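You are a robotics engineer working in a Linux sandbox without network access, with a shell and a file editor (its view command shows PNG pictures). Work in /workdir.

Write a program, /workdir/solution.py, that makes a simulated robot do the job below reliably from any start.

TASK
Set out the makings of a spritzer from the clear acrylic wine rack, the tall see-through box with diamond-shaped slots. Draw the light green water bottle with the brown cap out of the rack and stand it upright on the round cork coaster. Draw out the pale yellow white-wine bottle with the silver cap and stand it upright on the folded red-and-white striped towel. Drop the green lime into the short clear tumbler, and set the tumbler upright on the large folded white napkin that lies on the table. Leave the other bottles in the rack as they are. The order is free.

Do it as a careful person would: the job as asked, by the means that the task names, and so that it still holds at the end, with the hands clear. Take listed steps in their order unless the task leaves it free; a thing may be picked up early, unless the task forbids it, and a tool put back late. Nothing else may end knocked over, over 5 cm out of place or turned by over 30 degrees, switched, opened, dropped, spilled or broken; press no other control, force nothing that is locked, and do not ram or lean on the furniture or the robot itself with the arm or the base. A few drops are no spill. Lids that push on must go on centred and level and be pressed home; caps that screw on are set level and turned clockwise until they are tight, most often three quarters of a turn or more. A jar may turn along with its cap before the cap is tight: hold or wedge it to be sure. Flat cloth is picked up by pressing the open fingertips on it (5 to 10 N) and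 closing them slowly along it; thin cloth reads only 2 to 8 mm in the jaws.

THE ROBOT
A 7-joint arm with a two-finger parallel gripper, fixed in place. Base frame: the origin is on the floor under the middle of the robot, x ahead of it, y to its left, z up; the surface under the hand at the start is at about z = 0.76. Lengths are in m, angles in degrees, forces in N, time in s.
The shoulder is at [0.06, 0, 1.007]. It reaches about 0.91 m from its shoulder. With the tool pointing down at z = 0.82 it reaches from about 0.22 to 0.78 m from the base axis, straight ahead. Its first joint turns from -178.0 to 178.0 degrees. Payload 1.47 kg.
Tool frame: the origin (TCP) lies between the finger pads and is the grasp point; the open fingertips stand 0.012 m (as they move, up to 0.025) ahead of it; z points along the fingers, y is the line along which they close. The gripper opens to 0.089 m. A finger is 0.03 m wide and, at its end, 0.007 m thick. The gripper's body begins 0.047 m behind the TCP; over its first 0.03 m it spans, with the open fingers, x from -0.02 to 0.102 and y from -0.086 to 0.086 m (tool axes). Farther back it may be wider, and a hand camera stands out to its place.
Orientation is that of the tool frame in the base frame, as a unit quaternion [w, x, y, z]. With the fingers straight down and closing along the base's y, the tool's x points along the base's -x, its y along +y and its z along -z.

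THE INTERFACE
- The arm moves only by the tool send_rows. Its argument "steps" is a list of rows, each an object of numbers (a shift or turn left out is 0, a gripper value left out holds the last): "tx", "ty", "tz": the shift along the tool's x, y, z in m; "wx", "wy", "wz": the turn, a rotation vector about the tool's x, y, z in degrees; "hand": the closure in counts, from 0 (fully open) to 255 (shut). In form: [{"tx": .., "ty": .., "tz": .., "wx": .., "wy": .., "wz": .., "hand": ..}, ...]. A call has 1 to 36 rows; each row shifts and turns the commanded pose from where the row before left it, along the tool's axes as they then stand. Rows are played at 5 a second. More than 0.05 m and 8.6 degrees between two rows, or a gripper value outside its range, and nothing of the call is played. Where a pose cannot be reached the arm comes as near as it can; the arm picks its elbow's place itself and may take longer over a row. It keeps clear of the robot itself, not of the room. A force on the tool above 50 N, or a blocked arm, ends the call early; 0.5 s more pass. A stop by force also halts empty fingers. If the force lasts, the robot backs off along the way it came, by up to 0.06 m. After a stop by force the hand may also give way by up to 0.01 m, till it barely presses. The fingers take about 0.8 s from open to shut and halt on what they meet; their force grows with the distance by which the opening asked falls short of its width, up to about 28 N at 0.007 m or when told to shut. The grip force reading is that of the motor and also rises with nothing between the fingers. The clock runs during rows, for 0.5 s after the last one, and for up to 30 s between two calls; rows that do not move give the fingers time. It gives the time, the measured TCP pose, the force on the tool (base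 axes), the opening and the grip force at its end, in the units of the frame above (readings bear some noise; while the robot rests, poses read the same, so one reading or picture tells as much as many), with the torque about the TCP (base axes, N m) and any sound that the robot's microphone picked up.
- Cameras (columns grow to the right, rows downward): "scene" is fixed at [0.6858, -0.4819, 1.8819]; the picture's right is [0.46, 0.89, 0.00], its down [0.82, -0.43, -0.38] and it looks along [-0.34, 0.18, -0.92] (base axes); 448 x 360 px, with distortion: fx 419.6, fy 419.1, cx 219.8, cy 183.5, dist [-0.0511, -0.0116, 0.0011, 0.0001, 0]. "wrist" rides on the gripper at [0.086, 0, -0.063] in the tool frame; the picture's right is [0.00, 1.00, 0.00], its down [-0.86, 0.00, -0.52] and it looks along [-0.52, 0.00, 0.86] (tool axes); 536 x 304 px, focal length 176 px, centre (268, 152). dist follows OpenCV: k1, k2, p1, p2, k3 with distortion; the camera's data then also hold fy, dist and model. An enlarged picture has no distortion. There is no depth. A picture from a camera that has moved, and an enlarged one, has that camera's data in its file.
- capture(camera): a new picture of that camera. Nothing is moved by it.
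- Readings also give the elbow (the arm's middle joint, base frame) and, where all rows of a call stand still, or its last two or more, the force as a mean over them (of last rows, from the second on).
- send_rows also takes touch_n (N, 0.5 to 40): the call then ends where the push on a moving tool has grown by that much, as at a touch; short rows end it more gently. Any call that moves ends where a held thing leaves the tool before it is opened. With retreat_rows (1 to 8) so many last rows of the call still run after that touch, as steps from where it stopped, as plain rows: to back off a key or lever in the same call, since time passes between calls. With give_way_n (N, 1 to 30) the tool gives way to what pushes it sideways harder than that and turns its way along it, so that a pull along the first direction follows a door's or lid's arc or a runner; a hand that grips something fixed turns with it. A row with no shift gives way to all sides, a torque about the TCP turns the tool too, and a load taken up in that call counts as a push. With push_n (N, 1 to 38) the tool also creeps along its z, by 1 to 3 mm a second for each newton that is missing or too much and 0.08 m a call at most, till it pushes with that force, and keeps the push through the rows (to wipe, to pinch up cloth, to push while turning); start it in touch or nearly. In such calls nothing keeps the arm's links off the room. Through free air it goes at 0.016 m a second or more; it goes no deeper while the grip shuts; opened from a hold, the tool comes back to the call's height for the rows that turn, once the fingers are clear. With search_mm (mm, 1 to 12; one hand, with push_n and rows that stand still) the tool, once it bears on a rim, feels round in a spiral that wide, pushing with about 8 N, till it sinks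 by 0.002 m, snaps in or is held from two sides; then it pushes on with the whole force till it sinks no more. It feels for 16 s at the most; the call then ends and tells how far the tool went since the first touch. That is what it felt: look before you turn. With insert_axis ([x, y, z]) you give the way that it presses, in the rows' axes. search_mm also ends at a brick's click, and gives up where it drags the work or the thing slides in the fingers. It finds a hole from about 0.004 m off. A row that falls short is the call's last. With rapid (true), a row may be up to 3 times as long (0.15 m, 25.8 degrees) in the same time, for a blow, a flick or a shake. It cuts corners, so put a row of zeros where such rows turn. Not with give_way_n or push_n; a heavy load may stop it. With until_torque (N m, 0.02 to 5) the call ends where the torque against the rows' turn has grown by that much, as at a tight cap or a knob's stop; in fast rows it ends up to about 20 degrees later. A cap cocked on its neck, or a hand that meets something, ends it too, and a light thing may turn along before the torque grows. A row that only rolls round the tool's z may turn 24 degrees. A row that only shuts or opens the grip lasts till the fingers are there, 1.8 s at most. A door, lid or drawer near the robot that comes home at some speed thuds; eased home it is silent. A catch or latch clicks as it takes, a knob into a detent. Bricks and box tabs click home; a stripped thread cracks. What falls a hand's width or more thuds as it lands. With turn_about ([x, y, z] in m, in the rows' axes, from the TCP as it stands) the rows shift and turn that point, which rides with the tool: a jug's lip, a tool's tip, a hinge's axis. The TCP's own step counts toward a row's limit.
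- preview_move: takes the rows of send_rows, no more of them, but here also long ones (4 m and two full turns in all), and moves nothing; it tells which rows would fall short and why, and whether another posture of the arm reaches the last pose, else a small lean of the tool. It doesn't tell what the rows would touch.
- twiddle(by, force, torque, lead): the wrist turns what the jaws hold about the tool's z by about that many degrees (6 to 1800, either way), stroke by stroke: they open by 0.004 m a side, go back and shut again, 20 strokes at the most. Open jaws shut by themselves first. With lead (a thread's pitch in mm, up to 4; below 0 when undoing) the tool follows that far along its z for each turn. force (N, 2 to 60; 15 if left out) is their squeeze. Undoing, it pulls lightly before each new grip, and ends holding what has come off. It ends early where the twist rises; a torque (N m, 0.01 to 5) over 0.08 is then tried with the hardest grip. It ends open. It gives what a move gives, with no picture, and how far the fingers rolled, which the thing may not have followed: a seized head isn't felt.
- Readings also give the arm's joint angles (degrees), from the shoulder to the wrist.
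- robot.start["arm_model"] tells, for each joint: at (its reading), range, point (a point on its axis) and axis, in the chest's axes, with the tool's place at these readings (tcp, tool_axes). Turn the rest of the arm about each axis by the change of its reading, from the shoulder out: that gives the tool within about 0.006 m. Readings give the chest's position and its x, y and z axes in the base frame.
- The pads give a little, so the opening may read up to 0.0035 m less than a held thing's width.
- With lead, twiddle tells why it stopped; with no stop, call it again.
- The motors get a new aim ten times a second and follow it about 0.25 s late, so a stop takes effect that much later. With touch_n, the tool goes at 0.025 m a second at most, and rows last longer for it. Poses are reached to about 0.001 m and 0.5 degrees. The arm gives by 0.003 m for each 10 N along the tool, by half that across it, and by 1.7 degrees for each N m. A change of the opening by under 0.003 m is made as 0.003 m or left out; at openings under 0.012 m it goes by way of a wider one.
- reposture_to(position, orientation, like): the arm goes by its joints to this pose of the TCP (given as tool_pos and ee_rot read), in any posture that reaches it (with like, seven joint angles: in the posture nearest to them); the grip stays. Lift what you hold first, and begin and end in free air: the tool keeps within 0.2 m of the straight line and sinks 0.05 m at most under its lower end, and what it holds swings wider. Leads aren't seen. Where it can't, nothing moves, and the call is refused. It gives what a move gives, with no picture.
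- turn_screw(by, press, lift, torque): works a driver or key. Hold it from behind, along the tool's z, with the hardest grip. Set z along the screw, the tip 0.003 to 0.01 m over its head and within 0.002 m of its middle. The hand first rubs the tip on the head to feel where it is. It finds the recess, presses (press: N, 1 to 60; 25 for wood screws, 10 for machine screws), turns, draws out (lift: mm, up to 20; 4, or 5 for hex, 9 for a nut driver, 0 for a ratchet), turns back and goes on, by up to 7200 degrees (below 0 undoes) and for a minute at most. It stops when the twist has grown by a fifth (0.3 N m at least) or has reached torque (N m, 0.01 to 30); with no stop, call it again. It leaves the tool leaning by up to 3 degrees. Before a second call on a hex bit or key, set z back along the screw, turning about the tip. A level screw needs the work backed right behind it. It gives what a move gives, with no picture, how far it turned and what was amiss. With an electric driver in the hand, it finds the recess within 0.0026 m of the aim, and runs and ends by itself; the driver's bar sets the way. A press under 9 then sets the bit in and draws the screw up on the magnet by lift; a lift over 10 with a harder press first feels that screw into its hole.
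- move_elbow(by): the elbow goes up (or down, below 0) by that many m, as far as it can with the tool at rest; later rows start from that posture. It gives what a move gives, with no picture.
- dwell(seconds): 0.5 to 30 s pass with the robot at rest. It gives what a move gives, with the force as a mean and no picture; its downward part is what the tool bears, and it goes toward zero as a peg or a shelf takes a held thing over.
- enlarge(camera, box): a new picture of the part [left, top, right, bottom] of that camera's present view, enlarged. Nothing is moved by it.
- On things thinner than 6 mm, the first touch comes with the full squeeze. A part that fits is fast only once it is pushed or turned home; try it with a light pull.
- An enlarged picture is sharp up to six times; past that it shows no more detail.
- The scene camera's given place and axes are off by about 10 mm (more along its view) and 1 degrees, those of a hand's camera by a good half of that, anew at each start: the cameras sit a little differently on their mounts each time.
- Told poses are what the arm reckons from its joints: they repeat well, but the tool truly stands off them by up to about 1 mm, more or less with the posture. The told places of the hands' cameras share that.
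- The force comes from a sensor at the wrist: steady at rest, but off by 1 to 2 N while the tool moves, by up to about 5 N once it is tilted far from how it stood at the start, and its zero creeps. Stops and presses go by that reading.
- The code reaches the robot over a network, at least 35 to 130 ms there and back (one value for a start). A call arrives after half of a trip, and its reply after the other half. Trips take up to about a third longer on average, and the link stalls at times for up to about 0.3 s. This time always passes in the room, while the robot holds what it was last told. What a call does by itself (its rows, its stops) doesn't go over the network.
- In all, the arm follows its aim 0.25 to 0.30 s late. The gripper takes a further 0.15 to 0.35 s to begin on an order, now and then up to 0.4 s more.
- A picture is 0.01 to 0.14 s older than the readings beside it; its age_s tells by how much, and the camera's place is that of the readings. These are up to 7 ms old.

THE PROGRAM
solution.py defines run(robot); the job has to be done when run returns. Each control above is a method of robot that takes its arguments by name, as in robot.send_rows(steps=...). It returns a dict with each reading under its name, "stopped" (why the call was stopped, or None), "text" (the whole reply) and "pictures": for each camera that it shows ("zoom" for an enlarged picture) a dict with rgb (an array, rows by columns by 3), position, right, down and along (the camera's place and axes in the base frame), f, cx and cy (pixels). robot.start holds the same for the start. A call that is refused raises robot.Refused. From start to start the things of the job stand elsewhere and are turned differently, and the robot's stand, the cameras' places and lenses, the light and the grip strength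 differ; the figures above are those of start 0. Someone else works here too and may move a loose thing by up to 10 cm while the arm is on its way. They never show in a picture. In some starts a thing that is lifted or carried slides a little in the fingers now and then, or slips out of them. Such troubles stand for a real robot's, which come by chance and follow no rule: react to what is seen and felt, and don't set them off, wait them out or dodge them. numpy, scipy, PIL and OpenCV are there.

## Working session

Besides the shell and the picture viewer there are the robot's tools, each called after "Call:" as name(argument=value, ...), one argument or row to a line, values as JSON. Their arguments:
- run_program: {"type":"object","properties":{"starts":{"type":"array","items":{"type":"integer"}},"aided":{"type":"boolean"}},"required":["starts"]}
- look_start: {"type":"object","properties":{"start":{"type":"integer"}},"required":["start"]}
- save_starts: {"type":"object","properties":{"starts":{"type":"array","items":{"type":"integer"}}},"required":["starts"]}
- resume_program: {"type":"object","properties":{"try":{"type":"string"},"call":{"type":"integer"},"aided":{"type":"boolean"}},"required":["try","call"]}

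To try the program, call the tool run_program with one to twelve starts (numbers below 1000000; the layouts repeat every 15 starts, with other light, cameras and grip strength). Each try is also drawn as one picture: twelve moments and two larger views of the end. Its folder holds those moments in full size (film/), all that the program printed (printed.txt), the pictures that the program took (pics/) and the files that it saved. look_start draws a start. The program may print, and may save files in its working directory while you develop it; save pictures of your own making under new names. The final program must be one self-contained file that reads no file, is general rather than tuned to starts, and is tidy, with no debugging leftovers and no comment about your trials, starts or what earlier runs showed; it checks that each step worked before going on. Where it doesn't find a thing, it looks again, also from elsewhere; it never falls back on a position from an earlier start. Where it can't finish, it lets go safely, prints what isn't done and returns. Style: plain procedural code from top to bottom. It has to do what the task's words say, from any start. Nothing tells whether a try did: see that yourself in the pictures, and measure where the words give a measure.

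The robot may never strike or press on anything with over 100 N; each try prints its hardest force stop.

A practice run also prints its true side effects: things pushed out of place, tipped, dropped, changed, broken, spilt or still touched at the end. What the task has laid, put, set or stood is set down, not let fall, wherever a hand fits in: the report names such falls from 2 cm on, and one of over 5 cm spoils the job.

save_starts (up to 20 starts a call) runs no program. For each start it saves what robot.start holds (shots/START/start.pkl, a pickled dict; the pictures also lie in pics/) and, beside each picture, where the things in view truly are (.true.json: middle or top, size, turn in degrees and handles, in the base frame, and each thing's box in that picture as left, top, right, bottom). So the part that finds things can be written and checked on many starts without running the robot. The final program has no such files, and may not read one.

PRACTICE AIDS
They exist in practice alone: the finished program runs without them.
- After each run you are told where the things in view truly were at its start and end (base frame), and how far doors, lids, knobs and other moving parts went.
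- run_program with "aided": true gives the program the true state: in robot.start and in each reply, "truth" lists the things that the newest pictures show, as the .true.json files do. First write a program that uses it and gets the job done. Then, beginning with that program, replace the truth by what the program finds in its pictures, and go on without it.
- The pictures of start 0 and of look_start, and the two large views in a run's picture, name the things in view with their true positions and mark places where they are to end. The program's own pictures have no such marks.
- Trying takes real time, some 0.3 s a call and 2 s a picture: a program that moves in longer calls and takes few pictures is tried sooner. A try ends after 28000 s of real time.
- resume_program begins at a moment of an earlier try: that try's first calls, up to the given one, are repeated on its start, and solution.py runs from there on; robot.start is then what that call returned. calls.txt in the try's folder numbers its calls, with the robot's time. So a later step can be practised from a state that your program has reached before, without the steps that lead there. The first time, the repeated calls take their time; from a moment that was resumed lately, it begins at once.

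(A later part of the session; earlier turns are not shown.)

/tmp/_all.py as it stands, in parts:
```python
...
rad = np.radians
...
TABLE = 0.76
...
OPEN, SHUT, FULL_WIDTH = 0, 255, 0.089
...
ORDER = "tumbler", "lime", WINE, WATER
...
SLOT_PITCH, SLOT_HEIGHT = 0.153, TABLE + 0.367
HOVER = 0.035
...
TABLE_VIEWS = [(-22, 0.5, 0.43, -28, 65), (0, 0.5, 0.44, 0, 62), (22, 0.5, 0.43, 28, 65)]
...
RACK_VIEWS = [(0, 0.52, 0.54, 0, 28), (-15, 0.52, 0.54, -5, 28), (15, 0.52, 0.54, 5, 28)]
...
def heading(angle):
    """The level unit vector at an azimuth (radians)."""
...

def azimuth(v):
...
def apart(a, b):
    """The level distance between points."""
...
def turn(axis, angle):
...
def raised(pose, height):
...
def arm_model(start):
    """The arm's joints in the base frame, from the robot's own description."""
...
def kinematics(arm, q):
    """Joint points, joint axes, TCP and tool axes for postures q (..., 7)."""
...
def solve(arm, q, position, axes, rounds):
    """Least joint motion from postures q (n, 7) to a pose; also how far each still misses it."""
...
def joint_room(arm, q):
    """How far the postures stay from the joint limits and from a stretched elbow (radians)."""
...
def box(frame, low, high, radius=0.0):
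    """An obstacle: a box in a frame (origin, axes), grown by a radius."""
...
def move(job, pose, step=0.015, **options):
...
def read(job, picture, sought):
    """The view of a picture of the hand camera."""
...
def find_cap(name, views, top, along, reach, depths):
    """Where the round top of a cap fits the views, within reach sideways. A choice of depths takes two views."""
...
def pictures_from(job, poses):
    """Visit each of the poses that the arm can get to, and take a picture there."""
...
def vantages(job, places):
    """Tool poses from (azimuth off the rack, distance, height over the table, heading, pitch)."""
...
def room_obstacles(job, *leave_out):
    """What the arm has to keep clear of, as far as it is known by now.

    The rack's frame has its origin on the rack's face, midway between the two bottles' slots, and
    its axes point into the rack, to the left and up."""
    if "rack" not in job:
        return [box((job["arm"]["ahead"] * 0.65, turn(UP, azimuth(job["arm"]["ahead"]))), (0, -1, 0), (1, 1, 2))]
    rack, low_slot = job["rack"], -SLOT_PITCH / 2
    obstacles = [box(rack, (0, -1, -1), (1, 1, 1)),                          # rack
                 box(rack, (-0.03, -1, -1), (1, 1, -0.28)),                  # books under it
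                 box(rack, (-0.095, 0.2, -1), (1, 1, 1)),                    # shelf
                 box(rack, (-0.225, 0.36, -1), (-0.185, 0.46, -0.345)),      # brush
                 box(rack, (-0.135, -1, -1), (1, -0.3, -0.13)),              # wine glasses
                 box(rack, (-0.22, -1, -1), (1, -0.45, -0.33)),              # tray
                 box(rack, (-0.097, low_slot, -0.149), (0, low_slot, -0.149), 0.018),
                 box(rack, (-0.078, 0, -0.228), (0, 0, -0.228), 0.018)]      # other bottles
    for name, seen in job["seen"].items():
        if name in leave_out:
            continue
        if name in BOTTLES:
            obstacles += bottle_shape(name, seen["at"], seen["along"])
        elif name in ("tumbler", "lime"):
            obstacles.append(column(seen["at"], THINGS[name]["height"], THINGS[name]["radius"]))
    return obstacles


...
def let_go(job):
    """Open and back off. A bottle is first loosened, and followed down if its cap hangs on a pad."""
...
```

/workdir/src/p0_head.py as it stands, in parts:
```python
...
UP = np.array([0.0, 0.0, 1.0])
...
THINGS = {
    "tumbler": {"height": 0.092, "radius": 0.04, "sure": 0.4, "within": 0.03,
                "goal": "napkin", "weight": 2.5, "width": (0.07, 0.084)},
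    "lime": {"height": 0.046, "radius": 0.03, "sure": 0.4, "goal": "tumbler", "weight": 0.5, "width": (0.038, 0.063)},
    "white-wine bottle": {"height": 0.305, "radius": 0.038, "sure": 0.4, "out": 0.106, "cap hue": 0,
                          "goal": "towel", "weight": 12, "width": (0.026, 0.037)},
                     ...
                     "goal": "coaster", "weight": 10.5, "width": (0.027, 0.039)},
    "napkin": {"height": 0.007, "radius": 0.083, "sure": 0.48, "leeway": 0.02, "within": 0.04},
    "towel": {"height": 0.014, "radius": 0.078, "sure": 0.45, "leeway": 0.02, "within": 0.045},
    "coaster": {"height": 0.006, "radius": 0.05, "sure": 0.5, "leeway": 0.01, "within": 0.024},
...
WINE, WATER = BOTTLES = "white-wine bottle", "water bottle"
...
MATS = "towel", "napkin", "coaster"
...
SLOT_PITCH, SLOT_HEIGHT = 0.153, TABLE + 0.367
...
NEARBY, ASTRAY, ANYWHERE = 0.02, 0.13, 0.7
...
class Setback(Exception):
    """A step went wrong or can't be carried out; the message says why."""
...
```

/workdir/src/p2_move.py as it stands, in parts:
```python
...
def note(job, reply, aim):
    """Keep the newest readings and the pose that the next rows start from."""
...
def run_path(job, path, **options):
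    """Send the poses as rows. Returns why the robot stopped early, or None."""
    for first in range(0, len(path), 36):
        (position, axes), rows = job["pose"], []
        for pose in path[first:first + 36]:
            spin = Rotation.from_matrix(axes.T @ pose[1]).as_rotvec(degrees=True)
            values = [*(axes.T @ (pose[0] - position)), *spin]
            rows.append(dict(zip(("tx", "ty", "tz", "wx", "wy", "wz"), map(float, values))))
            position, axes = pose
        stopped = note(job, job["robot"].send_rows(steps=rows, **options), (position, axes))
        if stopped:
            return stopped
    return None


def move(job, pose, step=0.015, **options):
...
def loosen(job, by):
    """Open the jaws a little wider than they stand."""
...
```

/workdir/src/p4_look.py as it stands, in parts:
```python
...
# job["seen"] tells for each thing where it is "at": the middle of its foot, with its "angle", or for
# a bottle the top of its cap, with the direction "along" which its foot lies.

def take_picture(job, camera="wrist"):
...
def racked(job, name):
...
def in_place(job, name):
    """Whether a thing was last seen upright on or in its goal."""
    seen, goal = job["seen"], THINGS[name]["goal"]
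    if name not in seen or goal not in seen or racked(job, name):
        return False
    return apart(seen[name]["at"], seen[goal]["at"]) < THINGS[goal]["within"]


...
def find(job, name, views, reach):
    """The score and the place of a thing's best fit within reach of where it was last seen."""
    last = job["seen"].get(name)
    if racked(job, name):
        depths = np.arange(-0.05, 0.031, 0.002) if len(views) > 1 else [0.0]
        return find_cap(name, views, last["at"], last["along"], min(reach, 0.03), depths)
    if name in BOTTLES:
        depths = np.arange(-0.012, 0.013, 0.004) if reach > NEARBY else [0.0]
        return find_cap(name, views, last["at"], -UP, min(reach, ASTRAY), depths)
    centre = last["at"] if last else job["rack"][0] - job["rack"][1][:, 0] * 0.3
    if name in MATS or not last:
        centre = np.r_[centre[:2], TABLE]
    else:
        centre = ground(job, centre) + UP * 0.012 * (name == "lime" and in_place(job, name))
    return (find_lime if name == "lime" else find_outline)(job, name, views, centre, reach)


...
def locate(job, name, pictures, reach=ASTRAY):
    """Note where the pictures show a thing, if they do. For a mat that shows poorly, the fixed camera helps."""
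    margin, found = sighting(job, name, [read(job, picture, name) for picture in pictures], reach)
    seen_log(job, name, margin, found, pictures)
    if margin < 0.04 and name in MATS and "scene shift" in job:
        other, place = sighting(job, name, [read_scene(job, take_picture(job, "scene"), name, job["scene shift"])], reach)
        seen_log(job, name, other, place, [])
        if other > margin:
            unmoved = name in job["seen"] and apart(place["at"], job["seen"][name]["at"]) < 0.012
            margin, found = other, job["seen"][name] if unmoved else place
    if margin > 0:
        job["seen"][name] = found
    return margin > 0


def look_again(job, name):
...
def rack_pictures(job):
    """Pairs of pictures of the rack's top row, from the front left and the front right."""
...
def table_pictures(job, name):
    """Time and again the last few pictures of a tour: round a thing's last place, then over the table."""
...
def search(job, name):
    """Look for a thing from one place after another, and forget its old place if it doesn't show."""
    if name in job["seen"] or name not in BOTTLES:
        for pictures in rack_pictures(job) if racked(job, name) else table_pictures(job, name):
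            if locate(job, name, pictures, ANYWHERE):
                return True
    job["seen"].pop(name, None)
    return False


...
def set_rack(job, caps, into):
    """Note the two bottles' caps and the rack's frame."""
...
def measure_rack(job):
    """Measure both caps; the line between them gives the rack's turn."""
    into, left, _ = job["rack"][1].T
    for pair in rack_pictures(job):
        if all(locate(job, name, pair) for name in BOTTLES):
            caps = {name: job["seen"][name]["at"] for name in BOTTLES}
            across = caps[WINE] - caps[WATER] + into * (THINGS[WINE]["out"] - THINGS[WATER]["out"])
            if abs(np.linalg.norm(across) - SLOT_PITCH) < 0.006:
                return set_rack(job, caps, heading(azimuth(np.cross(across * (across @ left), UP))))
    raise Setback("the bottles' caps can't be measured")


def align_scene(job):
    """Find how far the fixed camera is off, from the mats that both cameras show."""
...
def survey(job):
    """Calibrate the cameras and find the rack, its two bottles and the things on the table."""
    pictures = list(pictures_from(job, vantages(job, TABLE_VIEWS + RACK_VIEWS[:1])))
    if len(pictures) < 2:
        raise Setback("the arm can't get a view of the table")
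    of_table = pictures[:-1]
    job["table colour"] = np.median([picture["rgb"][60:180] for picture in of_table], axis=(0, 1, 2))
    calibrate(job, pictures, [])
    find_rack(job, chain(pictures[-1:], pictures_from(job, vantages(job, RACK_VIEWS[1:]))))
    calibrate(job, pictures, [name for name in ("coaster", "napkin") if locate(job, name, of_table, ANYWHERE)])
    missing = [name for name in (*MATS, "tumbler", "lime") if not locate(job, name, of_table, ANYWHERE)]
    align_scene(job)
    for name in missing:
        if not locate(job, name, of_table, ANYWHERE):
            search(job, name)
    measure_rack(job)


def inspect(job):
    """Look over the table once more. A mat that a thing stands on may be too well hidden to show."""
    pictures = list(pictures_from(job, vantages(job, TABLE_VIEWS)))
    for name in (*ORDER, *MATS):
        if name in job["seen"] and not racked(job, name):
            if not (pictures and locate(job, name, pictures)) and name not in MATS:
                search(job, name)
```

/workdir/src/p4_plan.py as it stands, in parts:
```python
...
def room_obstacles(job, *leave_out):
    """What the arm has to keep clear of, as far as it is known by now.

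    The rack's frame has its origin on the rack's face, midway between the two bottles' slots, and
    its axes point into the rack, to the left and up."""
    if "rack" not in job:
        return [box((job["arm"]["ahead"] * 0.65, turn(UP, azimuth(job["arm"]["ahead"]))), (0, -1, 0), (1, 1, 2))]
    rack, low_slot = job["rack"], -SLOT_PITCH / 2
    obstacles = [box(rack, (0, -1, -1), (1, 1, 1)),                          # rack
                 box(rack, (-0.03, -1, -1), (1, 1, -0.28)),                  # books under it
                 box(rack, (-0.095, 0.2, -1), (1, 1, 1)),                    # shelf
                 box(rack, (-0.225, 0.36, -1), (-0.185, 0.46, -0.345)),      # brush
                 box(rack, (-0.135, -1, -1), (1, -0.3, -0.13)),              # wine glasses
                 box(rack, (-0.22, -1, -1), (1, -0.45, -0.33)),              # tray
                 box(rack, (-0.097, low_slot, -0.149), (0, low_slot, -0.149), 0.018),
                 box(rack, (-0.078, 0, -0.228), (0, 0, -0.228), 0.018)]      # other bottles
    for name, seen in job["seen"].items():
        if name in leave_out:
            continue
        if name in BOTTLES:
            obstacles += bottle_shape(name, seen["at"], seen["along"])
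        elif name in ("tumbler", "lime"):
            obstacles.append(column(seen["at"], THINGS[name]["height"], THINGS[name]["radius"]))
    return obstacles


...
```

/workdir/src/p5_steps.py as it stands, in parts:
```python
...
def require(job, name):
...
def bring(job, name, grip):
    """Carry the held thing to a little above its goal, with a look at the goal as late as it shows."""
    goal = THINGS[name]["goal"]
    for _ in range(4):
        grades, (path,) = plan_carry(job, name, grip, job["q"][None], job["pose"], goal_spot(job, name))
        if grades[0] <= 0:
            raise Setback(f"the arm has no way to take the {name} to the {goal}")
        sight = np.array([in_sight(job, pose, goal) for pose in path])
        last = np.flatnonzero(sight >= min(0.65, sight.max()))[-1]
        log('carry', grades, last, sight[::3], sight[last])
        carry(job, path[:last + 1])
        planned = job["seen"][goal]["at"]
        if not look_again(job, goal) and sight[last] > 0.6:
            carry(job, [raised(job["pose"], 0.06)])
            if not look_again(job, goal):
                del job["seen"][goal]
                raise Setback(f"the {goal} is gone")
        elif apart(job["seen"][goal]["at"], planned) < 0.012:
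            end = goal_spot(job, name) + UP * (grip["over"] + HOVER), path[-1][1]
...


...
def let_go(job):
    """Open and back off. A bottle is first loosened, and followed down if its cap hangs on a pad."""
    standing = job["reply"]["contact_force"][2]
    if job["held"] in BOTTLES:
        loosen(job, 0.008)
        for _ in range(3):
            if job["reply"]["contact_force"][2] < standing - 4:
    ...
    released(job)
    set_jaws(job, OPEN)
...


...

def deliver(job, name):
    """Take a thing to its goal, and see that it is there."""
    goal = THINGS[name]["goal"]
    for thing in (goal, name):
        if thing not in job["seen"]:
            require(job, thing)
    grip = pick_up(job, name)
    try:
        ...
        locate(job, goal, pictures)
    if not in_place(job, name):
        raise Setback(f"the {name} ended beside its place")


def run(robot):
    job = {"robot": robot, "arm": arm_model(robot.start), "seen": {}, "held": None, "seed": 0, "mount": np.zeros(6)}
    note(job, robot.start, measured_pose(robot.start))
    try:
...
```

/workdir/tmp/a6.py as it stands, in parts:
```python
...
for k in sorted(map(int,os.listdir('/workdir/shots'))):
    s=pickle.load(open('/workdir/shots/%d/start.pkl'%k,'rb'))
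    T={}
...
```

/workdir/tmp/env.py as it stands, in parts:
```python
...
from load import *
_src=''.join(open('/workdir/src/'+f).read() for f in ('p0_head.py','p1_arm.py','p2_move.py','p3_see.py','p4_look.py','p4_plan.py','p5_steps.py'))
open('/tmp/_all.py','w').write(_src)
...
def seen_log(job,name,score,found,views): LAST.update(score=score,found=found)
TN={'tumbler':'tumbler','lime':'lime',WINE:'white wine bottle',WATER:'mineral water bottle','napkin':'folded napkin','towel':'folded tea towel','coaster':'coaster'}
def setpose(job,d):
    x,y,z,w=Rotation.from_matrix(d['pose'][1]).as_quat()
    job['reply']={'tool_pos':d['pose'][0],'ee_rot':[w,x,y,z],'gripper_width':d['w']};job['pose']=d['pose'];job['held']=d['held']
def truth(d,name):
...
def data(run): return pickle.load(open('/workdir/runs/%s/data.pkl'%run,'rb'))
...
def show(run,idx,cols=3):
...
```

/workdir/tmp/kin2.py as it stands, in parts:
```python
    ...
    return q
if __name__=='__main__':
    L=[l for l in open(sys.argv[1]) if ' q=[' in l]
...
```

```bash
cd /workdir; cp -r src tmp/src_ctx5a; python - <<'E'
import re
def sub(f,a,b):
    s=open('src/'+f).read(); assert s.count(a)==1,(f,a,s.count(a)); open('src/'+f,'w').write(s.replace(a,b))
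sub('p0_head.py','"leeway": 0.02, "within": 0.045','"leeway": 0.02, "within": 0.04')
sub('p2_move.py','''        stopped = note(job, job["robot"].send_rows(steps=rows, **options), (position, axes))
        if stopped:
''','''        try:
            stopped = note(job, job["robot"].send_rows(steps=rows, **options), (position, axes))
        except job["robot"].Refused as refusal:
            stopped = f"refused: {refusal}"
        if stopped:
''')
sub('p4_look.py','''# a bottle the top of its cap, with the direction "along" which its foot lies.
''','''# a bottle the top of its cap, with the direction "along" which its foot lies. job["missing"] names
# the things that have to be looked for, though the arm still keeps clear of their old places.
''')
sub('p4_look.py','''    if name not in seen or goal not in seen or racked(job, name):
''','''    if {name, goal} & job["missing"] or racked(job, name):
''')
sub('p4_look.py','''        depths = np.arange(-0.05, 0.031, 0.002) if len(views) > 1 else [0.0]
''','''        depths = np.linspace(-1, 1, 41) * min(reach, 0.04) if len(views) > 1 else [0.0]
''')
sub('p4_look.py','''        job["seen"][name] = found
    return margin > 0
''','''        job["seen"][name] = found
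        job["missing"].discard(name)
    return margin > 0
''')
sub('p4_look.py','''    """Look for a thing from one place after another, and forget its old place if it doesn't show."""
    if name in job["seen"] or name not in BOTTLES:
        for pictures in rack_pictures(job) if racked(job, name) else table_pictures(job, name):
            if locate(job, name, pictures, ANYWHERE):
                return True
    job["seen"].pop(name, None)
    return False
''','''    """Look for a thing from one place after another, till it shows."""
    job["missing"].add(name)
    tour = rack_pictures(job) if racked(job, name) else table_pictures(job, name)
    return any(locate(job, name, pictures, ANYWHERE) for pictures in tour)
''')
sub('p4_look.py','''    """Measure both caps; the line between them gives the rack's turn."""
    into, left, _ = job["rack"][1].T
    for pair in rack_pictures(job):
        if all(locate(job, name, pair) for name in BOTTLES):
            caps = {name: job["seen"][name]["at"] for name in BOTTLES}
            across = caps[WINE] - caps[WATER] + into * (THINGS[WINE]["out"] - THINGS[WATER]["out"])
            if abs(np.linalg.norm(across) - SLOT_PITCH) < 0.006:
                return set_rack(job, caps, heading(azimuth(np.cross(across * (across @ left), UP))))
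    raise Setback("the bottles' caps can't be measured")
''','''    """Measure the brown cap, then the silver one beside it. The line between them gives the rack's turn."""
    into, left, _ = job["rack"][1].T
    for pair in rack_pictures(job):
        caps, scores, shift = {}, [], 0
        for name, reach in ((WATER, 0.04), (WINE, 0.02)):
            views, rough = [read(job, picture, name) for picture in pair], job["seen"][name]["at"]
            score, found = find_cap(name, views, rough + shift, into, 0.75 * reach, np.arange(-reach, reach, 0.002))
            seen_log(job, name, score - 0.4, found, pair)
            caps[name], shift = found["at"], found["at"] - rough
            scores.append(score - THINGS[name]["sure"])
        across = caps[WINE] - caps[WATER] + into * (THINGS[WINE]["out"] - THINGS[WATER]["out"])
        if min(scores) > 0 and abs(np.linalg.norm(across) - SLOT_PITCH) < 0.006:
            job["missing"] -= set(BOTTLES)
            return set_rack(job, caps, heading(azimuth(np.cross(across * (across @ left), UP))))
    raise Setback("the bottles' caps can't be measured")
''')
sub('p4_look.py','''    missing = [name for name in (*MATS, "tumbler", "lime") if not locate(job, name, of_table, ANYWHERE)]
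    align_scene(job)
    for name in missing:
''','''    unseen = [name for name in (*MATS, "tumbler", "lime") if not locate(job, name, of_table, ANYWHERE)]
    align_scene(job)
    for name in unseen:
''')
sub('p4_look.py','''        if name in job["seen"] and not racked(job, name):
''','''        if not racked(job, name):
''')
sub('p5_steps.py','''                del job["seen"][goal]
''','''                job["missing"].add(goal)
''')
sub('p5_steps.py','''    """Open and back off. A bottle is first loosened, and followed down if its cap hangs on a pad."""
    standing = job["reply"]["contact_force"][2]
    if job["held"] in BOTTLES:
        loosen(job, 0.008)
''','''    """Open and back off. A bottle is loosened bit by bit, and followed down if its cap hangs on a pad."""
    standing = job["reply"]["contact_force"][2]
    for _ in range(3 if job["held"] in BOTTLES else 0):
        loosen(job, 0.008)
''')
sub('p5_steps.py','''        if thing not in job["seen"]:
            require(job, thing)
''','''        if thing in job["missing"]:
            require(job, thing)
    if in_place(job, name):
        return
''')
sub('p5_steps.py','''    job = {"robot": robot, "arm": arm_model(robot.start), "seen": {}, "held": None, "seed": 0, "mount": np.zeros(6)}
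''','''    job = {"robot": robot, "arm": arm_model(robot.start), "mount": np.zeros(6),
           "seen": {}, "missing": set(THINGS), "held": None, "seed": 0}
''')
sub('p5_steps.py','''                        if not in_place(job, name):
                            deliver(job, name)
''','''                        deliver(job, name)
''')
E
./dev.sh; cd tmp; cat > b2.py <<'E'
from env import *
import json
for s in range(15):
    r=glob.glob('/workdir/runs/02[134]_start%d'%(s+30))+glob.glob('/workdir/runs/02[134]_start%d'%(s+15))
    D=data(os.path.basename(r[0]));d=D[4];t=truth(d,WATER);w=truth(d,WINE);into=t['along'];left=np.cross(UP,into)
    face=(t['at']+into*0.098+w['at']+into*0.106)/2
    out=['%2d face %s r %.2f az %+.0f yaw %+.0f wine side %+d'%(s,face[:2].round(2),np.hypot(*face[:2]),np.degrees(azimuth(face)),np.degrees(azimuth(into)),np.sign((w['at']-t['at'])@left))]
    for n in ('tumbler','lime','napkin','towel','coaster'):
        if TN[n] in d['truth']:
            p=truth(d,n)['at'];out.append('%s %+.2f %+.2f r%.2f'%(n[:3],(p-face)@into,(p-face)@left,np.hypot(*p[:2])))
    print(' | '.join(out), 'ahead %.0f'%np.degrees(azimuth(d['job']['arm']['ahead'])), d['job']['arm']['point'][1].round(3))
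E
python b2.py
```

```text
 0 face [ 0.63 -0.57] r 0.85 az -42 yaw -45 wine side +1 | tum -0.39 +0.26 r0.56 | lim -0.16 +0.17 r0.73 | nap -0.43 -0.11 r0.42 | tow -0.27 -0.30 r0.63 | coa -0.29 +0.08 r0.57 ahead -44 [ 0.06  -0.     1.007]
 1 face [ 0.63 -0.64] r 0.90 az -45 yaw -45 wine side +1 | tum -0.15 +0.15 r0.76 | lim -0.16 +0.29 r0.79 | nap -0.42 +0.09 r0.48 | tow -0.27 -0.30 r0.70 | coa -0.45 -0.17 r0.48 ahead -47 [ 0.06  -0.     1.007]
 2 face [ 0.56 -0.57] r 0.80 az -45 yaw -45 wine side +1 | tum -0.52 +0.27 r0.39 | lim -0.13 +0.15 r0.69 | nap -0.46 +0.01 r0.34 | tow -0.27 -0.30 r0.61 | coa -0.25 -0.02 r0.55 ahead -48 [ 0.06  -0.     1.007]
 3 face [ 0.63 -0.57] r 0.85 az -42 yaw -45 wine side +1 | tum -0.37 +0.28 r0.58 | lim -0.22 +0.29 r0.71 | nap -0.36 +0.09 r0.51 | tow -0.27 -0.30 r0.63 | coa -0.22 -0.11 r0.63 ahead -46 [ 0.06  -0.     1.007]
 4 face [ 0.7  -0.57] r 0.90 az -39 yaw -45 wine side +1 | tum -0.30 +0.34 r0.74 | lim -0.17 +0.20 r0.78 | nap -0.25 +0.02 r0.66 | tow -0.27 -0.30 r0.66 | coa -0.48 -0.17 r0.42 ahead -41 [0.06  0.    1.007]
 5 face [ 0.53 -0.6 ] r 0.80 az -49 yaw -45 wine side +1 | tum -0.33 +0.44 r0.61 | lim -0.22 +0.19 r0.60 | nap -0.43 -0.03 r0.38 | tow -0.27 -0.30 r0.64 | coa -0.15 -0.06 r0.66 ahead -43 [0.06  0.    1.007]
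 6 face [ 0.7  -0.57] r 0.90 az -39 yaw -45 wine side +1 | tum -0.44 +0.24 r0.57 | lim -0.21 +0.27 r0.78 | nap -0.48 +0.03 r0.44 | tow -0.27 -0.30 r0.66 | coa -0.17 -0.12 r0.74 ahead -36 [0.06  0.    1.007]
 7 face [ 0.67 -0.6 ] r 0.90 az -42 yaw -45 wine side +1 | tum -0.41 +0.36 r0.64 | lim -0.30 +0.26 r0.67 | nap -0.43 -0.05 r0.47 | tow -0.27 -0.30 r0.68 | coa -0.19 -0.17 r0.73 ahead -33 [ 0.06  -0.     1.007]
 8 face [ 0.63 -0.64] r 0.90 az -45 yaw -45 wine side +1 | tum -0.34 +0.40 r0.68 | lim -0.40 +0.12 r0.52 | nap -0.34 -0.14 r0.58 | tow -0.27 -0.30 r0.70 | coa -0.13 -0.20 r0.80 ahead -46 [0.06  0.    1.007]
 9 face [ 0.67 -0.53] r 0.86 az -38 yaw -45 wine side +1 | tum -0.33 +0.36 r0.69 | lim -0.19 +0.17 r0.71 | nap -0.44 +0.07 r0.44 | tow -0.27 -0.30 r0.61 | coa -0.39 -0.22 r0.48 ahead -30 [0.06  0.    1.007]
10 face [0.85 0.15] r 0.86 az +10 yaw +0 wine side +1 | tum -0.23 +0.13 r0.68 | lim -0.33 +0.38 r0.74 | nap -0.45 -0.03 r0.42 | tow -0.27 -0.30 r0.60 | coa -0.12 -0.20 r0.73 ahead 13 [0.06  0.    1.007]
11 face [ 0.53 -0.6 ] r 0.80 az -49 yaw -45 wine side +1 | tum -0.44 +0.23 r0.40 | lim -0.15 +0.28 r0.69 | nap -0.23 +0.12 r0.58 | tow -0.27 -0.30 r0.64 | coa -0.31 -0.14 r0.53 ahead -62 [0.06  0.    1.007]
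12 face [ 0.53 -0.6 ] r 0.80 az -49 yaw -45 wine side +1 | tum -0.44 +0.33 r0.45 | lim -0.27 +0.15 r0.54 | nap -0.46 -0.01 r0.34 | tow -0.27 -0.30 r0.64 | coa -0.38 -0.29 r0.54 ahead -42 [0.06  0.    1.007]
13 face [ 0.63 -0.57] r 0.85 az -42 yaw -45 wine side +1 | tum -0.48 +0.31 r0.52 | lim -0.14 +0.31 r0.80 | nap -0.41 +0.06 r0.45 | tow -0.27 -0.30 r0.63 | coa -0.16 -0.09 r0.69 ahead -38 [ 0.06  -0.     1.007]
14 face [ 0.63 -0.5 ] r 0.81 az -38 yaw -45 wine side +1 | tum -0.41 +0.25 r0.52 | lim -0.30 +0.29 r0.63 | nap -0.37 -0.06 r0.44 | tow -0.27 -0.30 r0.57 | coa -0.40 -0.23 r0.42 ahead -42 [ 0.06  -0.     1.007]
```

```bash
cd /workdir/tmp; ls ../shots; cat > b3.py <<'E'
from env import *
for s in sorted(os.listdir('/workdir/shots'),key=int)[:15]:
    S=pickle.load(open('/workdir/shots/%s/start.pkl'%s,'rb'));print(s,S['tool_pos'],S['joint angles'],np.round(S['pictures']['scene']['position'],2))
E
python b3.py
```

```text
0
1
10
11
12
13
14
17
2
27
28
29
3
30
31
32
33
34
35
36
37
38
39
4
40
41
42
43
44
45
5
6
7
8
9
0 [0.056, -0.3658, 1.1598] [-90.0, -18.9, -0.5, 104.2, -0.2, 94.7, 89.5] [ 0.69 -0.48  1.88]
1 [0.0709, -0.4229, 1.0657] [-88.6, -10.9, 0.0, 112.4, 0.0, 78.6, 91.4] [ 0.63 -0.38  1.88]
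2 [0.3087, -0.273, 1.1716] [-30.8, -18.0, -12.9, 100.8, -4.0, 96.9, 136.4] [ 0.35 -0.54  1.99]
3 [0.4273, -0.2242, 1.1191] [-40.0, -8.5, 7.8, 101.0, 1.1, 87.5, 147.4] [ 0.72 -0.66  1.87]
4 [0.2658, -0.2616, 1.1018] [-51.9, -27.6, 0.0, 120.9, 0.0, 86.8, 128.1] [ 0.83 -0.36  1.87]
5 [0.2226, -0.4452, 1.1463] [-69.8, 1.5, -0.1, 85.7, 0.0, 92.9, 110.1] [ 0.68 -0.13  1.88]
6 [0.3616, -0.0207, 1.1352] [77.7, -56.7, -39.6, 114.9, -34.7, 110.7, -140.4] [ 0.35 -0.5   1.9 ]
7 [0.2247, -0.277, 1.1727] [-59.7, -26.0, 0.3, 107.7, 0.1, 98.3, 120.6] [ 0.62 -0.4   1.96]
8 [0.2636, -0.2807, 1.1699] [-54.7, -21.8, 0.5, 104.9, 0.2, 96.9, 125.7] [ 0.66 -0.8   1.91]
9 [0.3597, -0.0757, 1.1258] [-96.9, -57.5, 41.0, 115.8, 36.0, 109.8, 122.0] [ 0.53 -0.27  1.9 ]
10 [0.303, 0.1038, 1.1614] [60.6, -41.5, -20.3, 116.5, -13.7, 102.8, -137.9] [0.65 0.39 1.87]
11 [0.3407, -0.1334, 1.1193] [-95.1, -49.3, 39.4, 118.2, 29.4, 102.0, 119.8] [ 0.26 -0.66  1.93]
12 [0.1277, -0.3526, 1.0929] [-79.3, -22.9, 0.1, 118.7, 0.0, 84.2, 100.7] [ 0.27 -0.44  2.  ]
13 [0.356, -0.295, 1.1156] [-28.3, -11.4, -14.5, 104.2, -2.9, 86.9, 137.6] [ 0.57 -0.33  1.97]
14 [0.1181, -0.3914, 1.1623] [-80.5, -13.1, -0.9, 98.4, -0.2, 94.7, 98.6] [ 0.74 -0.4   1.88]
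```

```bash
cd /workdir/tmp; cat > ksim.py <<'E'
"""kinematic test of the planner on random layouts"""
from env import *
import env,time,sys
G=vars(env)
STARTS={s:pickle.load(open('/workdir/shots/%d/start.pkl'%s,'rb')) for s in range(15)}
def layout(seed):
    r=np.random.default_rng(seed)
    yaw=r.choice([-45,-45,0,45,-90]);into=heading(rad(yaw));left=np.cross(UP,into)
    face=into*r.choice([0.8,0.85,0.9])+left*r.choice([-0.1,-0.05,0,0.05,0.1,0.15])+UP*SLOT_HEIGHT
    P=lambda a,b:np.r_[(face+into*a+left*b)[:2],TABLE]
    while True:
        T={'towel':P(-0.27,-0.30),'tumbler':P(r.uniform(-.53,-.13),r.uniform(.1,.45)),'lime':P(r.uniform(-.5,-.12),r.uniform(.1,.42)),
           'napkin':P(r.uniform(-.5,-.2),r.uniform(-.2,.14)),'coaster':P(r.uniform(-.5,-.11),r.uniform(-.3,.1))}
        R={'towel':0.04,'tumbler':.05,'lime':.04,'napkin':.11,'coaster':.06}
        ok=all(0.32<np.hypot(*p[:2])<0.81 for p in T.values()) and all(apart(T[a],T[b])>R[a]+R[b]+0.02 for a in T for b in T if a<b)
        if ok and all(apart(T[n],P(-0.205,0.41))>0.1 for n in T):break
    seen={n:{'at':p,'angle':r.uniform(0,np.pi)} for n,p in T.items()};seen['towel']['angle']=rad(yaw+90)
    caps={WINE:face+left*SLOT_PITCH/2-into*0.106,WATER:face-left*SLOT_PITCH/2-into*0.098}
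    return yaw,face,into,seen,caps,r
class Rob:
    Refused=ValueError
def run_path(job,path,**o):
    q=job['q'][None]
    for p in path:
        q,miss=solve(job['arm'],q,*p,rounds=4)
        if miss[0]>2e-3 or joint_room(job['arm'],q)[0]<-rad(4): job['warn'].append('short')
    job['q']=q[0];job['pose']=path[-1];setp(job)
def setp(job):
    x,y,z,w=Rotation.from_matrix(job['pose'][1]).as_quat();job['reply'].update(tool_pos=job['pose'][0],ee_rot=[w,x,y,z],contact_force=[0,0,0])
def set_jaws(job,c):
    w=FULL_WIDTH*(1-c/255)
    if c==SHUT: w=np.mean(THINGS[job['target']]['width'])
    job['reply']['gripper_width']=w;return w
def take_picture(job,camera='wrist'): return {}
def locate(job,name,pictures,reach=0): job['missing'].discard(name);return True
def set_down(job,depth): move(job,raised(job['pose'],-HOVER if depth<0.07 else 0.02-depth));let_go(job)
PL=[]
def log(*a):
    if a[0]=='plan':PL.append(a[2])
    if a[0]=='carry':PL[-1]+='/%.2f(%.1f)'%(a[1][0],a[-1])
for f in (run_path,set_jaws,take_picture,locate,set_down,log):G[f.__name__]=f
def one(seed,regrip=False):
    yaw,face,into,seen,caps,r=layout(seed);PL.clear()
    S=STARTS[r.choice([0,1,2,3,4,5,7,8,9,11,12,13,14,6])];rob=Rob();rob.start=S
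    arm=arm_model(S);q=rad(S['joint angles'])
    q0=q[0]+rad(yaw+45)
    if abs(q0)<rad(170):q[0]=q0
    else:q=rad([yaw,-20,0,105,0,95,90])
    arm['ahead']=heading(azimuth(face)+rad(r.normal(0,6)))
    job={'robot':rob,'arm':arm,'mount':np.zeros(6),'seen':{},'missing':set(),'held':None,'seed':0,'q':q,'reply':{'gripper_width':0.089},'warn':[]}
    job['pose']=kinematics(arm,q)[2:];setp(job)
    n=len(list(pictures_from(job,vantages(job,TABLE_VIEWS+RACK_VIEWS[:1]))))
    job['seen'].update(seen);set_rack(job,caps,into)
    pair=next(rack_pictures(job),None);msg=[]
    for rnd in range(3):
        for name in ORDER:
            job['target']=name
            for k in range(3):
                try:
                    deliver(job,name)
                except Setback as e: msg.append(str(e).replace('the arm has ',''))
        m=len(list(pictures_from(job,vantages(job,TABLE_VIEWS))))
        done=all(in_place(job,n) for n in ORDER)
        if done or rnd==1:break
    if regrip and done:
        for name in (WINE,WATER,'tumbler'):
            job['target']=name;d=heading(r.uniform(0,7))*(THINGS[THINGS[name]['goal']]['within']+0.01)
            job['seen'][name]['at']=job['seen'][THINGS[name]['goal']]['at']*[1,1,0]+d+UP*job['seen'][name]['at'][2]
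            for k in range(3):
                try: deliver(job,name)
                except Setback as e: msg.append('RE '+str(e).replace('the arm has ',''))
    from collections import Counter
    print(seed,'OK ' if done else 'BAD','yaw',yaw,'face %.2f %+.2f'%(face@into,face@np.cross(UP,into)),'views',n,m,'pair',pair is not None,' '.join(PL),set(job['warn']) or '',dict(Counter(msg)) or '',flush=True)
    if not done: print('      ',{n:(((s['at']-face)@job['rack'][1])[:2].round(2).tolist(),round(float(np.hypot(*s['at'][:2])),2)) for n,s in job['seen'].items()},flush=True)
    return job
if __name__=='__main__':
    for seed in eval(sys.argv[1]): one(seed,len(sys.argv)>2)
E
export OMP_NUM_THREADS=1 OPENBLAS_NUM_THREADS=1; time python ksim.py 'range(2)'
```

```text
0 OK  yaw -90 face 0.85 +0.05 views 4 3 pair True 0.25/0.41(0.7) 0.81/1.00(0.7) 0.59/0.89(0.6) 0.79/1.00(0.7)  
1 OK  yaw 0 face 0.85 +0.10 views 4 3 pair True 0.98/0.98(0.8) 1.00/1.00(0.6) 0.59/0.98(0.6) 0.56/1.00(0.7)  
real	0m21.981s
user	0m21.717s
sys	0m0.272s
```

```bash
cd /workdir/tmp; export OMP_NUM_THREADS=1 OPENBLAS_NUM_THREADS=1; (timeout 560 python ksim.py 'range(2,36)' > k1.txt 2>&1 &) ; timeout 560 python ksim.py 'range(36,70)' > k2.txt 2>&1; sleep 15; cat k1.txt k2.txt | cut -c1-260
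```

```text
2 OK  yaw -90 face 0.80 -0.10 views 4 3 pair True 0.74/0.88(0.8) 0.85/1.00(0.7) 0.59/0.93(0.4) 0.65/1.00(0.5)  
3 OK  yaw -90 face 0.80 -0.05 views 4 3 pair True 1.00/1.00(0.8) 0.71/1.00(0.7) 0.59/0.95(0.5) 0.55/0.55(0.7)  
4 OK  yaw 45 face 0.90 +0.15 views 4 3 pair True 0.95/0.95(0.8) 1.00/1.00(0.7) 0.59/0.98(0.5) 0.56/0.85(0.7)  
5 OK  yaw 45 face 0.90 -0.10 views 4 3 pair True 0.87/1.00(0.8) 0.85/1.00(0.6) 0.40/0.95(0.4) 0.45/0.93(0.2)  
6 OK  yaw 0 face 0.85 +0.05 views 4 3 pair True 0.64/0.68(0.8) 1.00/1.00(0.6) 0.59/0.98(0.5) 0.58/1.00(0.7)  
7 OK  yaw -90 face 0.85 +0.10 views 4 3 pair True 0.88/0.95(0.8) 1.00/1.00(0.7) 0.59/0.97(0.5) 0.60/0.97(0.7)  
8 OK  yaw 45 face 0.80 -0.05 views 4 3 pair True 0.73/0.93(0.8) 0.66/0.94(0.6) 0.59/0.91(0.6) 0.56/1.00(0.7)  
9 OK  yaw 0 face 0.90 +0.15 views 4 3 pair True 1.00/1.00(0.8) 1.00/1.00(0.6) 0.59/0.98(0.5) 0.56/1.00(0.7)  
10 OK  yaw 45 face 0.90 -0.05 views 4 3 pair True 0.97/0.97(0.8) 1.00/1.00(0.6) 0.56/0.95(0.4) 0.59/0.86(0.7)  
11 OK  yaw -45 face 0.80 +0.10 views 4 3 pair True 0.95/0.95(0.8) 0.88/0.87(0.7) 0.56/0.98(0.4) 0.14/0.14(0.7)  
12 OK  yaw 45 face 0.80 +0.15 views 4 3 pair True 0.94/1.00(0.8) 0.29/1.00(0.6) 0.56/1.00(0.4) 0.41/0.98(0.3)  
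13 BAD yaw -90 face 0.90 +0.10 views 4 3 pair True 1.00/1.00(0.8) 0.73/1.00(0.6)  {'no way to take the white-wine bottle to the towel': 6, 'no way to take the water bottle to the coaster': 6}
       {'towel': ([-0.27, -0.3], 0.66), 'tumbler': ([-0.43, -0.01], 0.47), 'lime': ([-0.43, -0.01], 0.47), 'napkin': ([-0.43, -0.01], 0.47), 'coaster': ([-0.22, -0.08], 0.68), 'white-wine bottle': ([-0.11, 0.08], 0.81), 'water bottle': ([-0.1, -0.08], 0.8)}
14 OK  yaw -45 face 0.90 +0.05 views 4 3 pair True 1.00/1.00(0.8) 1.00/1.00(0.7) 0.59/0.95(0.5) 0.45/1.00(0.7)  
15 BAD yaw -90 face 0.90 +0.10 views 4 3 pair True 1.00/1.00(0.8) 0.61/1.00(0.6)  {'no way to take the white-wine bottle to the towel': 6, 'no way to take the water bottle to the coaster': 6}
       {'towel': ([-0.27, -0.3], 0.66), 'tumbler': ([-0.3, -0.13], 0.6), 'lime': ([-0.3, -0.13], 0.6), 'napkin': ([-0.3, -0.13], 0.6), 'coaster': ([-0.14, 0.1], 0.79), 'white-wine bottle': ([-0.11, 0.08], 0.81), 'water bottle': ([-0.1, -0.08], 0.8)}
16 BAD yaw 0 face 0.85 +0.10 views 4 3 pair True 1.00/1.00(0.9) 0.95/1.00(0.7) 0.59/0.98(0.5)  {'no way to take the water bottle to the coaster': 6}
       {'towel': ([-0.27, -0.3], 0.61), 'tumbler': ([-0.39, -0.02], 0.46), 'lime': ([-0.39, -0.02], 0.46), 'napkin': ([-0.39, -0.02], 0.46), 'coaster': ([-0.14, -0.28], 0.74), 'white-wine bottle': ([-0.29, -0.29], 0.59), 'water bottle': ([-0.1, -0.08], 0.75)}
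17 OK  yaw 45 face 0.90 -0.10 views 4 3 pair True 0.90/1.00(1.0) 1.00/1.00(0.7) 0.56/0.95(0.4) 0.71/0.71(0.3)  
18 OK  yaw -90 face 0.85 -0.05 views 4 3 pair True 0.93/1.00(0.8) 0.77/0.90(0.6) 0.35/1.00(0.7) 1.00/1.00(0.7)  
19 OK  yaw 0 face 0.85 +0.00 views 4 3 pair True 0.98/0.98(0.9) 0.98/1.00(0.7) 0.59/0.97(0.5) 0.61/0.97(0.6)  
20 OK  yaw -90 face 0.80 -0.05 views 4 3 pair True 1.00/1.00(0.8) 0.97/1.00(0.7) 0.59/0.95(0.5) 0.01/0.43(0.7)  {'no way to take the water bottle to the coaster': 1}
21 OK  yaw -45 face 0.90 +0.00 views 4 3 pair True 1.00/1.00(0.8) 0.18/0.75(0.7) 0.59/0.95(0.4) 0.48/1.00(0.7)  
22 OK  yaw 45 face 0.85 +0.05 views 4 3 pair True 1.00/1.00(0.8) 0.95/1.00(0.6) 0.59/0.98(0.5) 0.56/1.00(0.6)  
23 OK  yaw -45 face 0.90 +0.00 views 4 3 pair True 1.00/1.00(0.8) 1.00/1.00(0.6) 0.59/0.95(0.4) 0.69/0.98(0.1)  
24 OK  yaw -45 face 0.80 +0.10 views 4 3 pair True 0.82/1.00(0.8) 0.68/1.00(0.6) 0.59/0.98(0.5) 0.87/1.00(0.1)  
25 OK  yaw 0 face 0.80 +0.15 views 4 3 pair True 0.98/0.97(0.8) 1.00/1.00(0.6) 0.59/1.00(0.5) 0.60/0.98(0.5)  
26 OK  yaw -90 face 0.85 +0.05 views 4 3 pair True 0.90/0.90(0.8) 0.28/0.98(0.6) 0.48/0.47(0.5) 0.64/1.00(0.0)  
27 OK  yaw -45 face 0.90 -0.05 views 4 3 pair True 0.91/0.91(0.8) 0.46/0.55(0.6) 0.56/0.93(0.4) 0.08/0.95(0.7)  
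28 OK  yaw 45 face 0.90 -0.05 views 4 3 pair True 0.94/0.94(0.8) 0.89/0.92(0.7) 0.56/0.95(0.4) 0.64/0.97(0.4)  
29 OK  yaw -90 face 0.80 +0.05 views 4 3 pair True 1.00/1.00(0.8) 0.37/0.93(0.7) 0.59/0.97(0.5) 0.69/0.98(0.2)  
30 BAD yaw -45 face 0.80 +0.10 views 4 3 pair True 1.00/1.00(0.8) 1.00/1.00(0.6) 0.59/0.98(0.5)  {'no way to take the water bottle to the coaster': 6}
       {'towel': ([-0.27, -0.3], 0.57), 'tumbler': ([-0.3, 0.02], 0.51), 'lime': ([-0.3, 0.02], 0.51), 'napkin': ([-0.3, 0.02], 0.51), 'coaster': ([-0.12, -0.28], 0.7), 'white-wine bottle': ([-0.29, -0.29], 0.55), 'water bottle': ([-0.1, -0.08], 0.7)}
31 OK  yaw 0 face 0.90 +0.00 views 4 3 pair True 0.84/0.83(0.8) 0.98/0.98(0.7) 0.59/0.97(0.5) 0.40/0.87(0.7)  
32 OK  yaw -90 face 0.80 +0.15 views 4 3 pair True 1.00/1.00(0.8) 0.12/0.47(0.6) 0.59/0.98(0.5) 0.89/0.98(0.3)  
33 OK  yaw -90 face 0.85 -0.00 views 4 3 pair True 0.84/1.00(0.8) 0.99/1.00(0.7) 0.59/0.95(0.4) 0.50/0.98(0.7)  
36 OK  yaw -45 face 0.80 -0.00 views 4 3 pair True 0.82/0.95(0.8) 0.44/0.98(0.6) 0.56/0.97(0.5) 0.55/0.54(0.1)  
37 OK  yaw -45 face 0.90 +0.05 views 4 3 pair True 0.70/0.70(0.8) 0.95/1.00(0.7) 0.59/0.95(0.4) 1.00/1.00(0.1)  
38 OK  yaw -45 face 0.85 -0.05 views 4 3 pair True 1.00/1.00(0.8) 0.71/1.00(0.7) 0.49/0.85(0.4) 0.54/1.00(0.7)  
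39 OK  yaw -90 face 0.85 -0.05 views 4 3 pair True 0.94/0.98(0.8) 1.00/1.00(0.7) 0.44/0.93(0.4) 0.93/0.98(0.7)  
40 OK  yaw 0 face 0.90 -0.10 views 4 3 pair True 0.74/0.74(0.9) 0.97/0.97(0.7) 0.59/0.93(0.4) 0.85/1.00(0.3)  
41 OK  yaw 45 face 0.90 +0.10 views 4 3 pair True 1.00/1.00(0.8) 1.00/1.00(0.6) 0.59/0.98(0.5) 0.56/1.00(0.3)  
42 OK  yaw -45 face 0.90 +0.05 views 4 3 pair True 1.00/1.00(0.9) 1.00/1.00(0.6) 0.59/0.95(0.5) 0.61/0.98(0.7)  
43 BAD yaw 0 face 0.85 +0.00 views 4 3 pair True 0.94/0.98(0.8) 1.00/1.00(0.6) 0.59/0.97(0.5)  {'no way to take the water bottle to the coaster': 6}
       {'towel': ([-0.27, -0.3], 0.65), 'tumbler': ([-0.32, 0.12], 0.54), 'lime': ([-0.32, 0.12], 0.54), 'napkin': ([-0.32, 0.12], 0.54), 'coaster': ([-0.11, -0.29], 0.79), 'white-wine bottle': ([-0.27, -0.3], 0.65), 'water bottle': ([-0.1, -0.08], 0.76)}
44 OK  yaw 45 face 0.80 +0.10 views 4 3 pair True 1.00/1.00(0.8) 1.00/1.00(0.6) 0.59/1.00(0.5) 0.56/0.94(0.7)  
45 OK  yaw -90 face 0.85 +0.10 views 4 3 pair True 1.00/1.00(0.8) 0.98/0.98(0.7) 0.59/0.97(0.5) 0.98/0.98(0.4)  
46 OK  yaw 0 face 0.90 -0.05 views 4 3 pair True 1.00/1.00(0.8) 1.00/1.00(0.6) 0.59/0.95(0.4) 0.62/1.00(0.5)  
47 OK  yaw -45 face 0.90 +0.05 views 4 3 pair True 1.00/1.00(0.8) 1.00/1.00(0.6) 0.59/0.95(0.5) 0.78/1.00(0.0)  
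48 OK  yaw -45 face 0.85 +0.00 views 4 3 pair True 0.90/1.00(1.0) 1.00/1.00(0.6) 0.59/0.95(0.4) 0.52/1.00(0.7)  
49 OK  yaw -45 face 0.85 +0.15 views 4 3 pair True 0.95/0.95(0.8) 0.85/1.00(0.6) 0.59/0.98(0.5) 0.56/0.90(0.7)  
50 OK  yaw 45 face 0.90 +0.10 views 4 3 pair True 0.70/0.83(0.7) 1.00/1.00(0.6) 0.59/0.97(0.5) 0.71/0.98(0.0)  
51 OK  yaw -45 face 0.90 +0.15 views 4 3 pair True 1.00/1.00(0.8) 0.95/1.00(0.6) 0.59/0.97(0.5) 0.56/1.00(0.7)  
52 OK  yaw -90 face 0.85 -0.05 views 4 3 pair True 0.94/0.94(0.8) 1.00/1.00(0.6) 0.56/0.93(0.4) 0.98/0.98(0.1)  
53 OK  yaw 45 face 0.80 +0.10 views 4 3 pair True 0.95/0.95(0.8) 1.00/1.00(0.7) 0.56/0.97(0.3) 0.56/1.00(0.7)  
54 OK  yaw -45 face 0.80 -0.05 views 4 3 pair True 1.00/0.98(0.8) 0.77/0.90(0.6) 0.53/0.95(0.5) 0.66/1.00(0.7)  
55 BAD yaw -90 face 0.90 +0.10 views 4 3 pair True 1.00/1.00(0.8) 0.66/1.00(0.6)  {'no way to take the white-wine bottle to the towel': 6, 'no way to take the water bottle to the coaster': 6}
       {'towel': ([-0.27, -0.3], 0.66), 'tumbler': ([-0.39, -0.01], 0.52), 'lime': ([-0.39, -0.01], 0.52), 'napkin': ([-0.39, -0.01], 0.52), 'coaster': ([-0.11, -0.09], 0.79), 'white-wine bottle': ([-0.11, 0.08], 0.81), 'water bottle': ([-0.1, -0.08], 0.8)}
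56 OK  yaw -45 face 0.90 +0.00 views 4 3 pair True 0.85/0.85(0.8) 1.00/1.00(0.6) 0.59/0.95(0.4) 0.16/1.00(0.0)  
57 OK  yaw -45 face 0.90 +0.10 views 4 3 pair True 1.00/1.00(0.8) 0.95/1.00(0.6) 0.59/0.97(0.5) 0.41/0.95(0.7)  
58 OK  yaw 0 face 0.80 +0.05 views 4 3 pair True 0.82/0.98(0.8) 0.68/0.92(0.6) 0.59/0.98(0.5) 0.77/1.00(0.0)  
59 OK  yaw 45 face 0.85 +0.10 views 4 3 pair True 1.00/1.00(0.9) 1.00/1.00(0.6) 0.56/0.98(0.5) 0.49/1.00(0.1)  
60 OK  yaw -45 face 0.80 -0.00 views 4 3 pair True 0.75/0.75(0.9) 1.00/1.00(0.7) 0.59/0.97(0.5) 0.56/0.93(0.7)  
61 OK  yaw 0 face 0.85 +0.10 views 4 3 pair True 1.00/1.00(0.8) 1.00/1.00(0.7) 0.59/0.98(0.5) 0.65/0.98(0.7)  
62 OK  yaw 0 face 0.85 +0.05 views 4 3 pair True 0.93/0.94(0.8) 0.98/0.98(0.7) 0.59/0.98(0.5) 1.00/1.00(0.6)  
63 OK  yaw 0 face 0.85 +0.15 views 4 3 pair True 0.95/0.93(0.8) 1.00/1.00(0.6) 0.59/0.98(0.5) 0.94/0.98(0.7)  
64 OK  yaw 0 face 0.90 +0.15 views 4 3 pair True 1.00/1.00(0.8) 1.00/1.00(0.6) 0.59/0.98(0.5) 0.56/1.00(0.2)  
65 BAD yaw -45 face 0.80 +0.05 views 4 3 pair True 1.00/1.00(0.8) 0.43/0.97(0.3) 0.65/0.98(0.2)  {'no way to take the lime to the tumbler': 6}
       {'towel': ([-0.27, -0.3], 0.59), 'tumbler': ([-0.36, 0.08], 0.46), 'lime': ([-0.12, 0.24], 0.74), 'napkin': ([-0.36, 0.08], 0.46), 'coaster': ([-0.42, -0.28], 0.44), 'white-wine bottle': ([-0.26, -0.3], 0.6), 'water bottle': ([-0.42, -0.28], 0.44)}
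66 BAD yaw -90 face 0.90 -0.05 views 4 3 pair True 0.88/0.88(0.8) 0.79/0.79(0.6)  {'no way to take the white-wine bottle to the towel': 6, 'no way to take the water bottle to the coaster': 6}
       {'towel': ([-0.27, -0.3], 0.72), 'tumbler': ([-0.23, -0.01], 0.67), 'lime': ([-0.23, -0.01], 0.67), 'napkin': ([-0.23, -0.01], 0.67), 'coaster': ([-0.49, 0.09], 0.41), 'white-wine bottle': ([-0.11, 0.08], 0.79), 'water bottle': ([-0.1, -0.08], 0.81)}
67 OK  yaw 45 face 0.85 +0.05 views 4 3 pair True 1.00/1.00(0.8) 1.00/1.00(0.6) 0.20/0.98(0.4) 0.56/1.00(0.2)  
68 OK  yaw 0 face 0.85 +0.05 views 4 3 pair True 1.00/1.00(0.8) 1.00/1.00(0.6) 0.59/0.98(0.5) 0.69/1.00(0.2)  
69 OK  yaw -45 face 0.85 +0.10 views 4 3 pair True 1.00/1.00(0.8) 1.00/1.00(0.6) 0.59/0.91(0.5) 0.70/1.00(0.1)  
```

```bash
cd /workdir; python - <<'E'
def sub(f,a,b):
    s=open('src/'+f).read(); assert s.count(a)==1,(f,a,s.count(a)); open('src/'+f,'w').write(s.replace(a,b))
sub('p4_plan.py','''box(rack, (-0.135, -1, -1), (1, -0.3, -0.13)),              # wine glasses''','''box(rack, (-0.09, -1, -1), (1, -0.36, -0.18), 0.05),        # wine glasses''')
E
cd tmp; cat > b4.py <<'E'
from env import *
for d in sorted(glob.glob('/workdir/runs/02[134]_*'))[::2]:
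    D=data(os.path.basename(d));x=D[-1];t=truth(D[4],WATER);w=truth(D[4],WINE);into=t['along'];left=np.cross(UP,into)
    face=(t['at']+into*0.098+w['at']+into*0.106)/2
    g=x['truth'].get('wine glass')
    if g: print(d[-11:],((np.array(g['centre'])-face)@np.column_stack([into,left,UP])).round(3),g.get('size'),g['foot_top_z'])
E
python b4.py; grep -l "wine glass" ../shots/*/pics/*.true.json | head -3; python - <<'E'
import json,glob
for f in sorted(glob.glob('/workdir/shots/10/pics/*scene*.true.json')):
    T=json.load(open(f));T=T if isinstance(T,list) else list(T.values())[0]
    for t in T: print(t['name'],t.get('centre'),t.get('size'),t.get('foot_top_z'))
E
```

```text
021_start17 [-0.089 -0.357 -0.264] [0.081, 0.079, 0.205] [0.76, 0.965]
021_start19 [ 0.025 -0.387 -0.264] [0.081, 0.079, 0.205] [0.76, 0.965]
021_start21 [ 0.025 -0.387 -0.264] [0.081, 0.079, 0.205] [0.76, 0.965]
021_start23 [ 0.025 -0.387 -0.264] [0.081, 0.079, 0.205] [0.76, 0.965]
021_start25 [-0.09  -0.357 -0.264] [0.081, 0.079, 0.205] [0.76, 0.965]
023_start17 [-0.089 -0.357 -0.264] [0.081, 0.079, 0.205] [0.76, 0.965]
023_start27 [-0.09  -0.357 -0.264] [0.081, 0.079, 0.205] [0.76, 0.965]
023_start29 [-0.09  -0.357 -0.264] [0.081, 0.079, 0.205] [0.76, 0.965]
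023_start31 [ 0.025 -0.387 -0.264] [0.081, 0.079, 0.205] [0.76, 0.965]
023_start33 [-0.09  -0.358 -0.264] [0.081, 0.079, 0.205] [0.76, 0.965]
024_start35 [ 0.024 -0.387 -0.264] [0.081, 0.079, 0.205] [0.76, 0.965]
024_start37 [-0.09  -0.357 -0.264] [0.081, 0.079, 0.205] [0.76, 0.965]
024_start39 [-0.09  -0.357 -0.264] [0.081, 0.079, 0.205] [0.76, 0.965]
024_start41 [-0.09  -0.357 -0.264] [0.081, 0.079, 0.205] [0.76, 0.965]
024_start43 [-0.09  -0.358 -0.264] [0.081, 0.079, 0.205] [0.76, 0.965]
024_start45 [ 0.025 -0.387 -0.264] [0.081, 0.079, 0.205] [0.76, 0.965]
../shots/33/pics/000_scene.true.json
../shots/33/pics/000_wrist.true.json
../shots/34/pics/000_scene.true.jsonTraceback (most recent call last):
  File "<stdin>", line 4, in <module>
TypeError: 'float' object is not iterable
```

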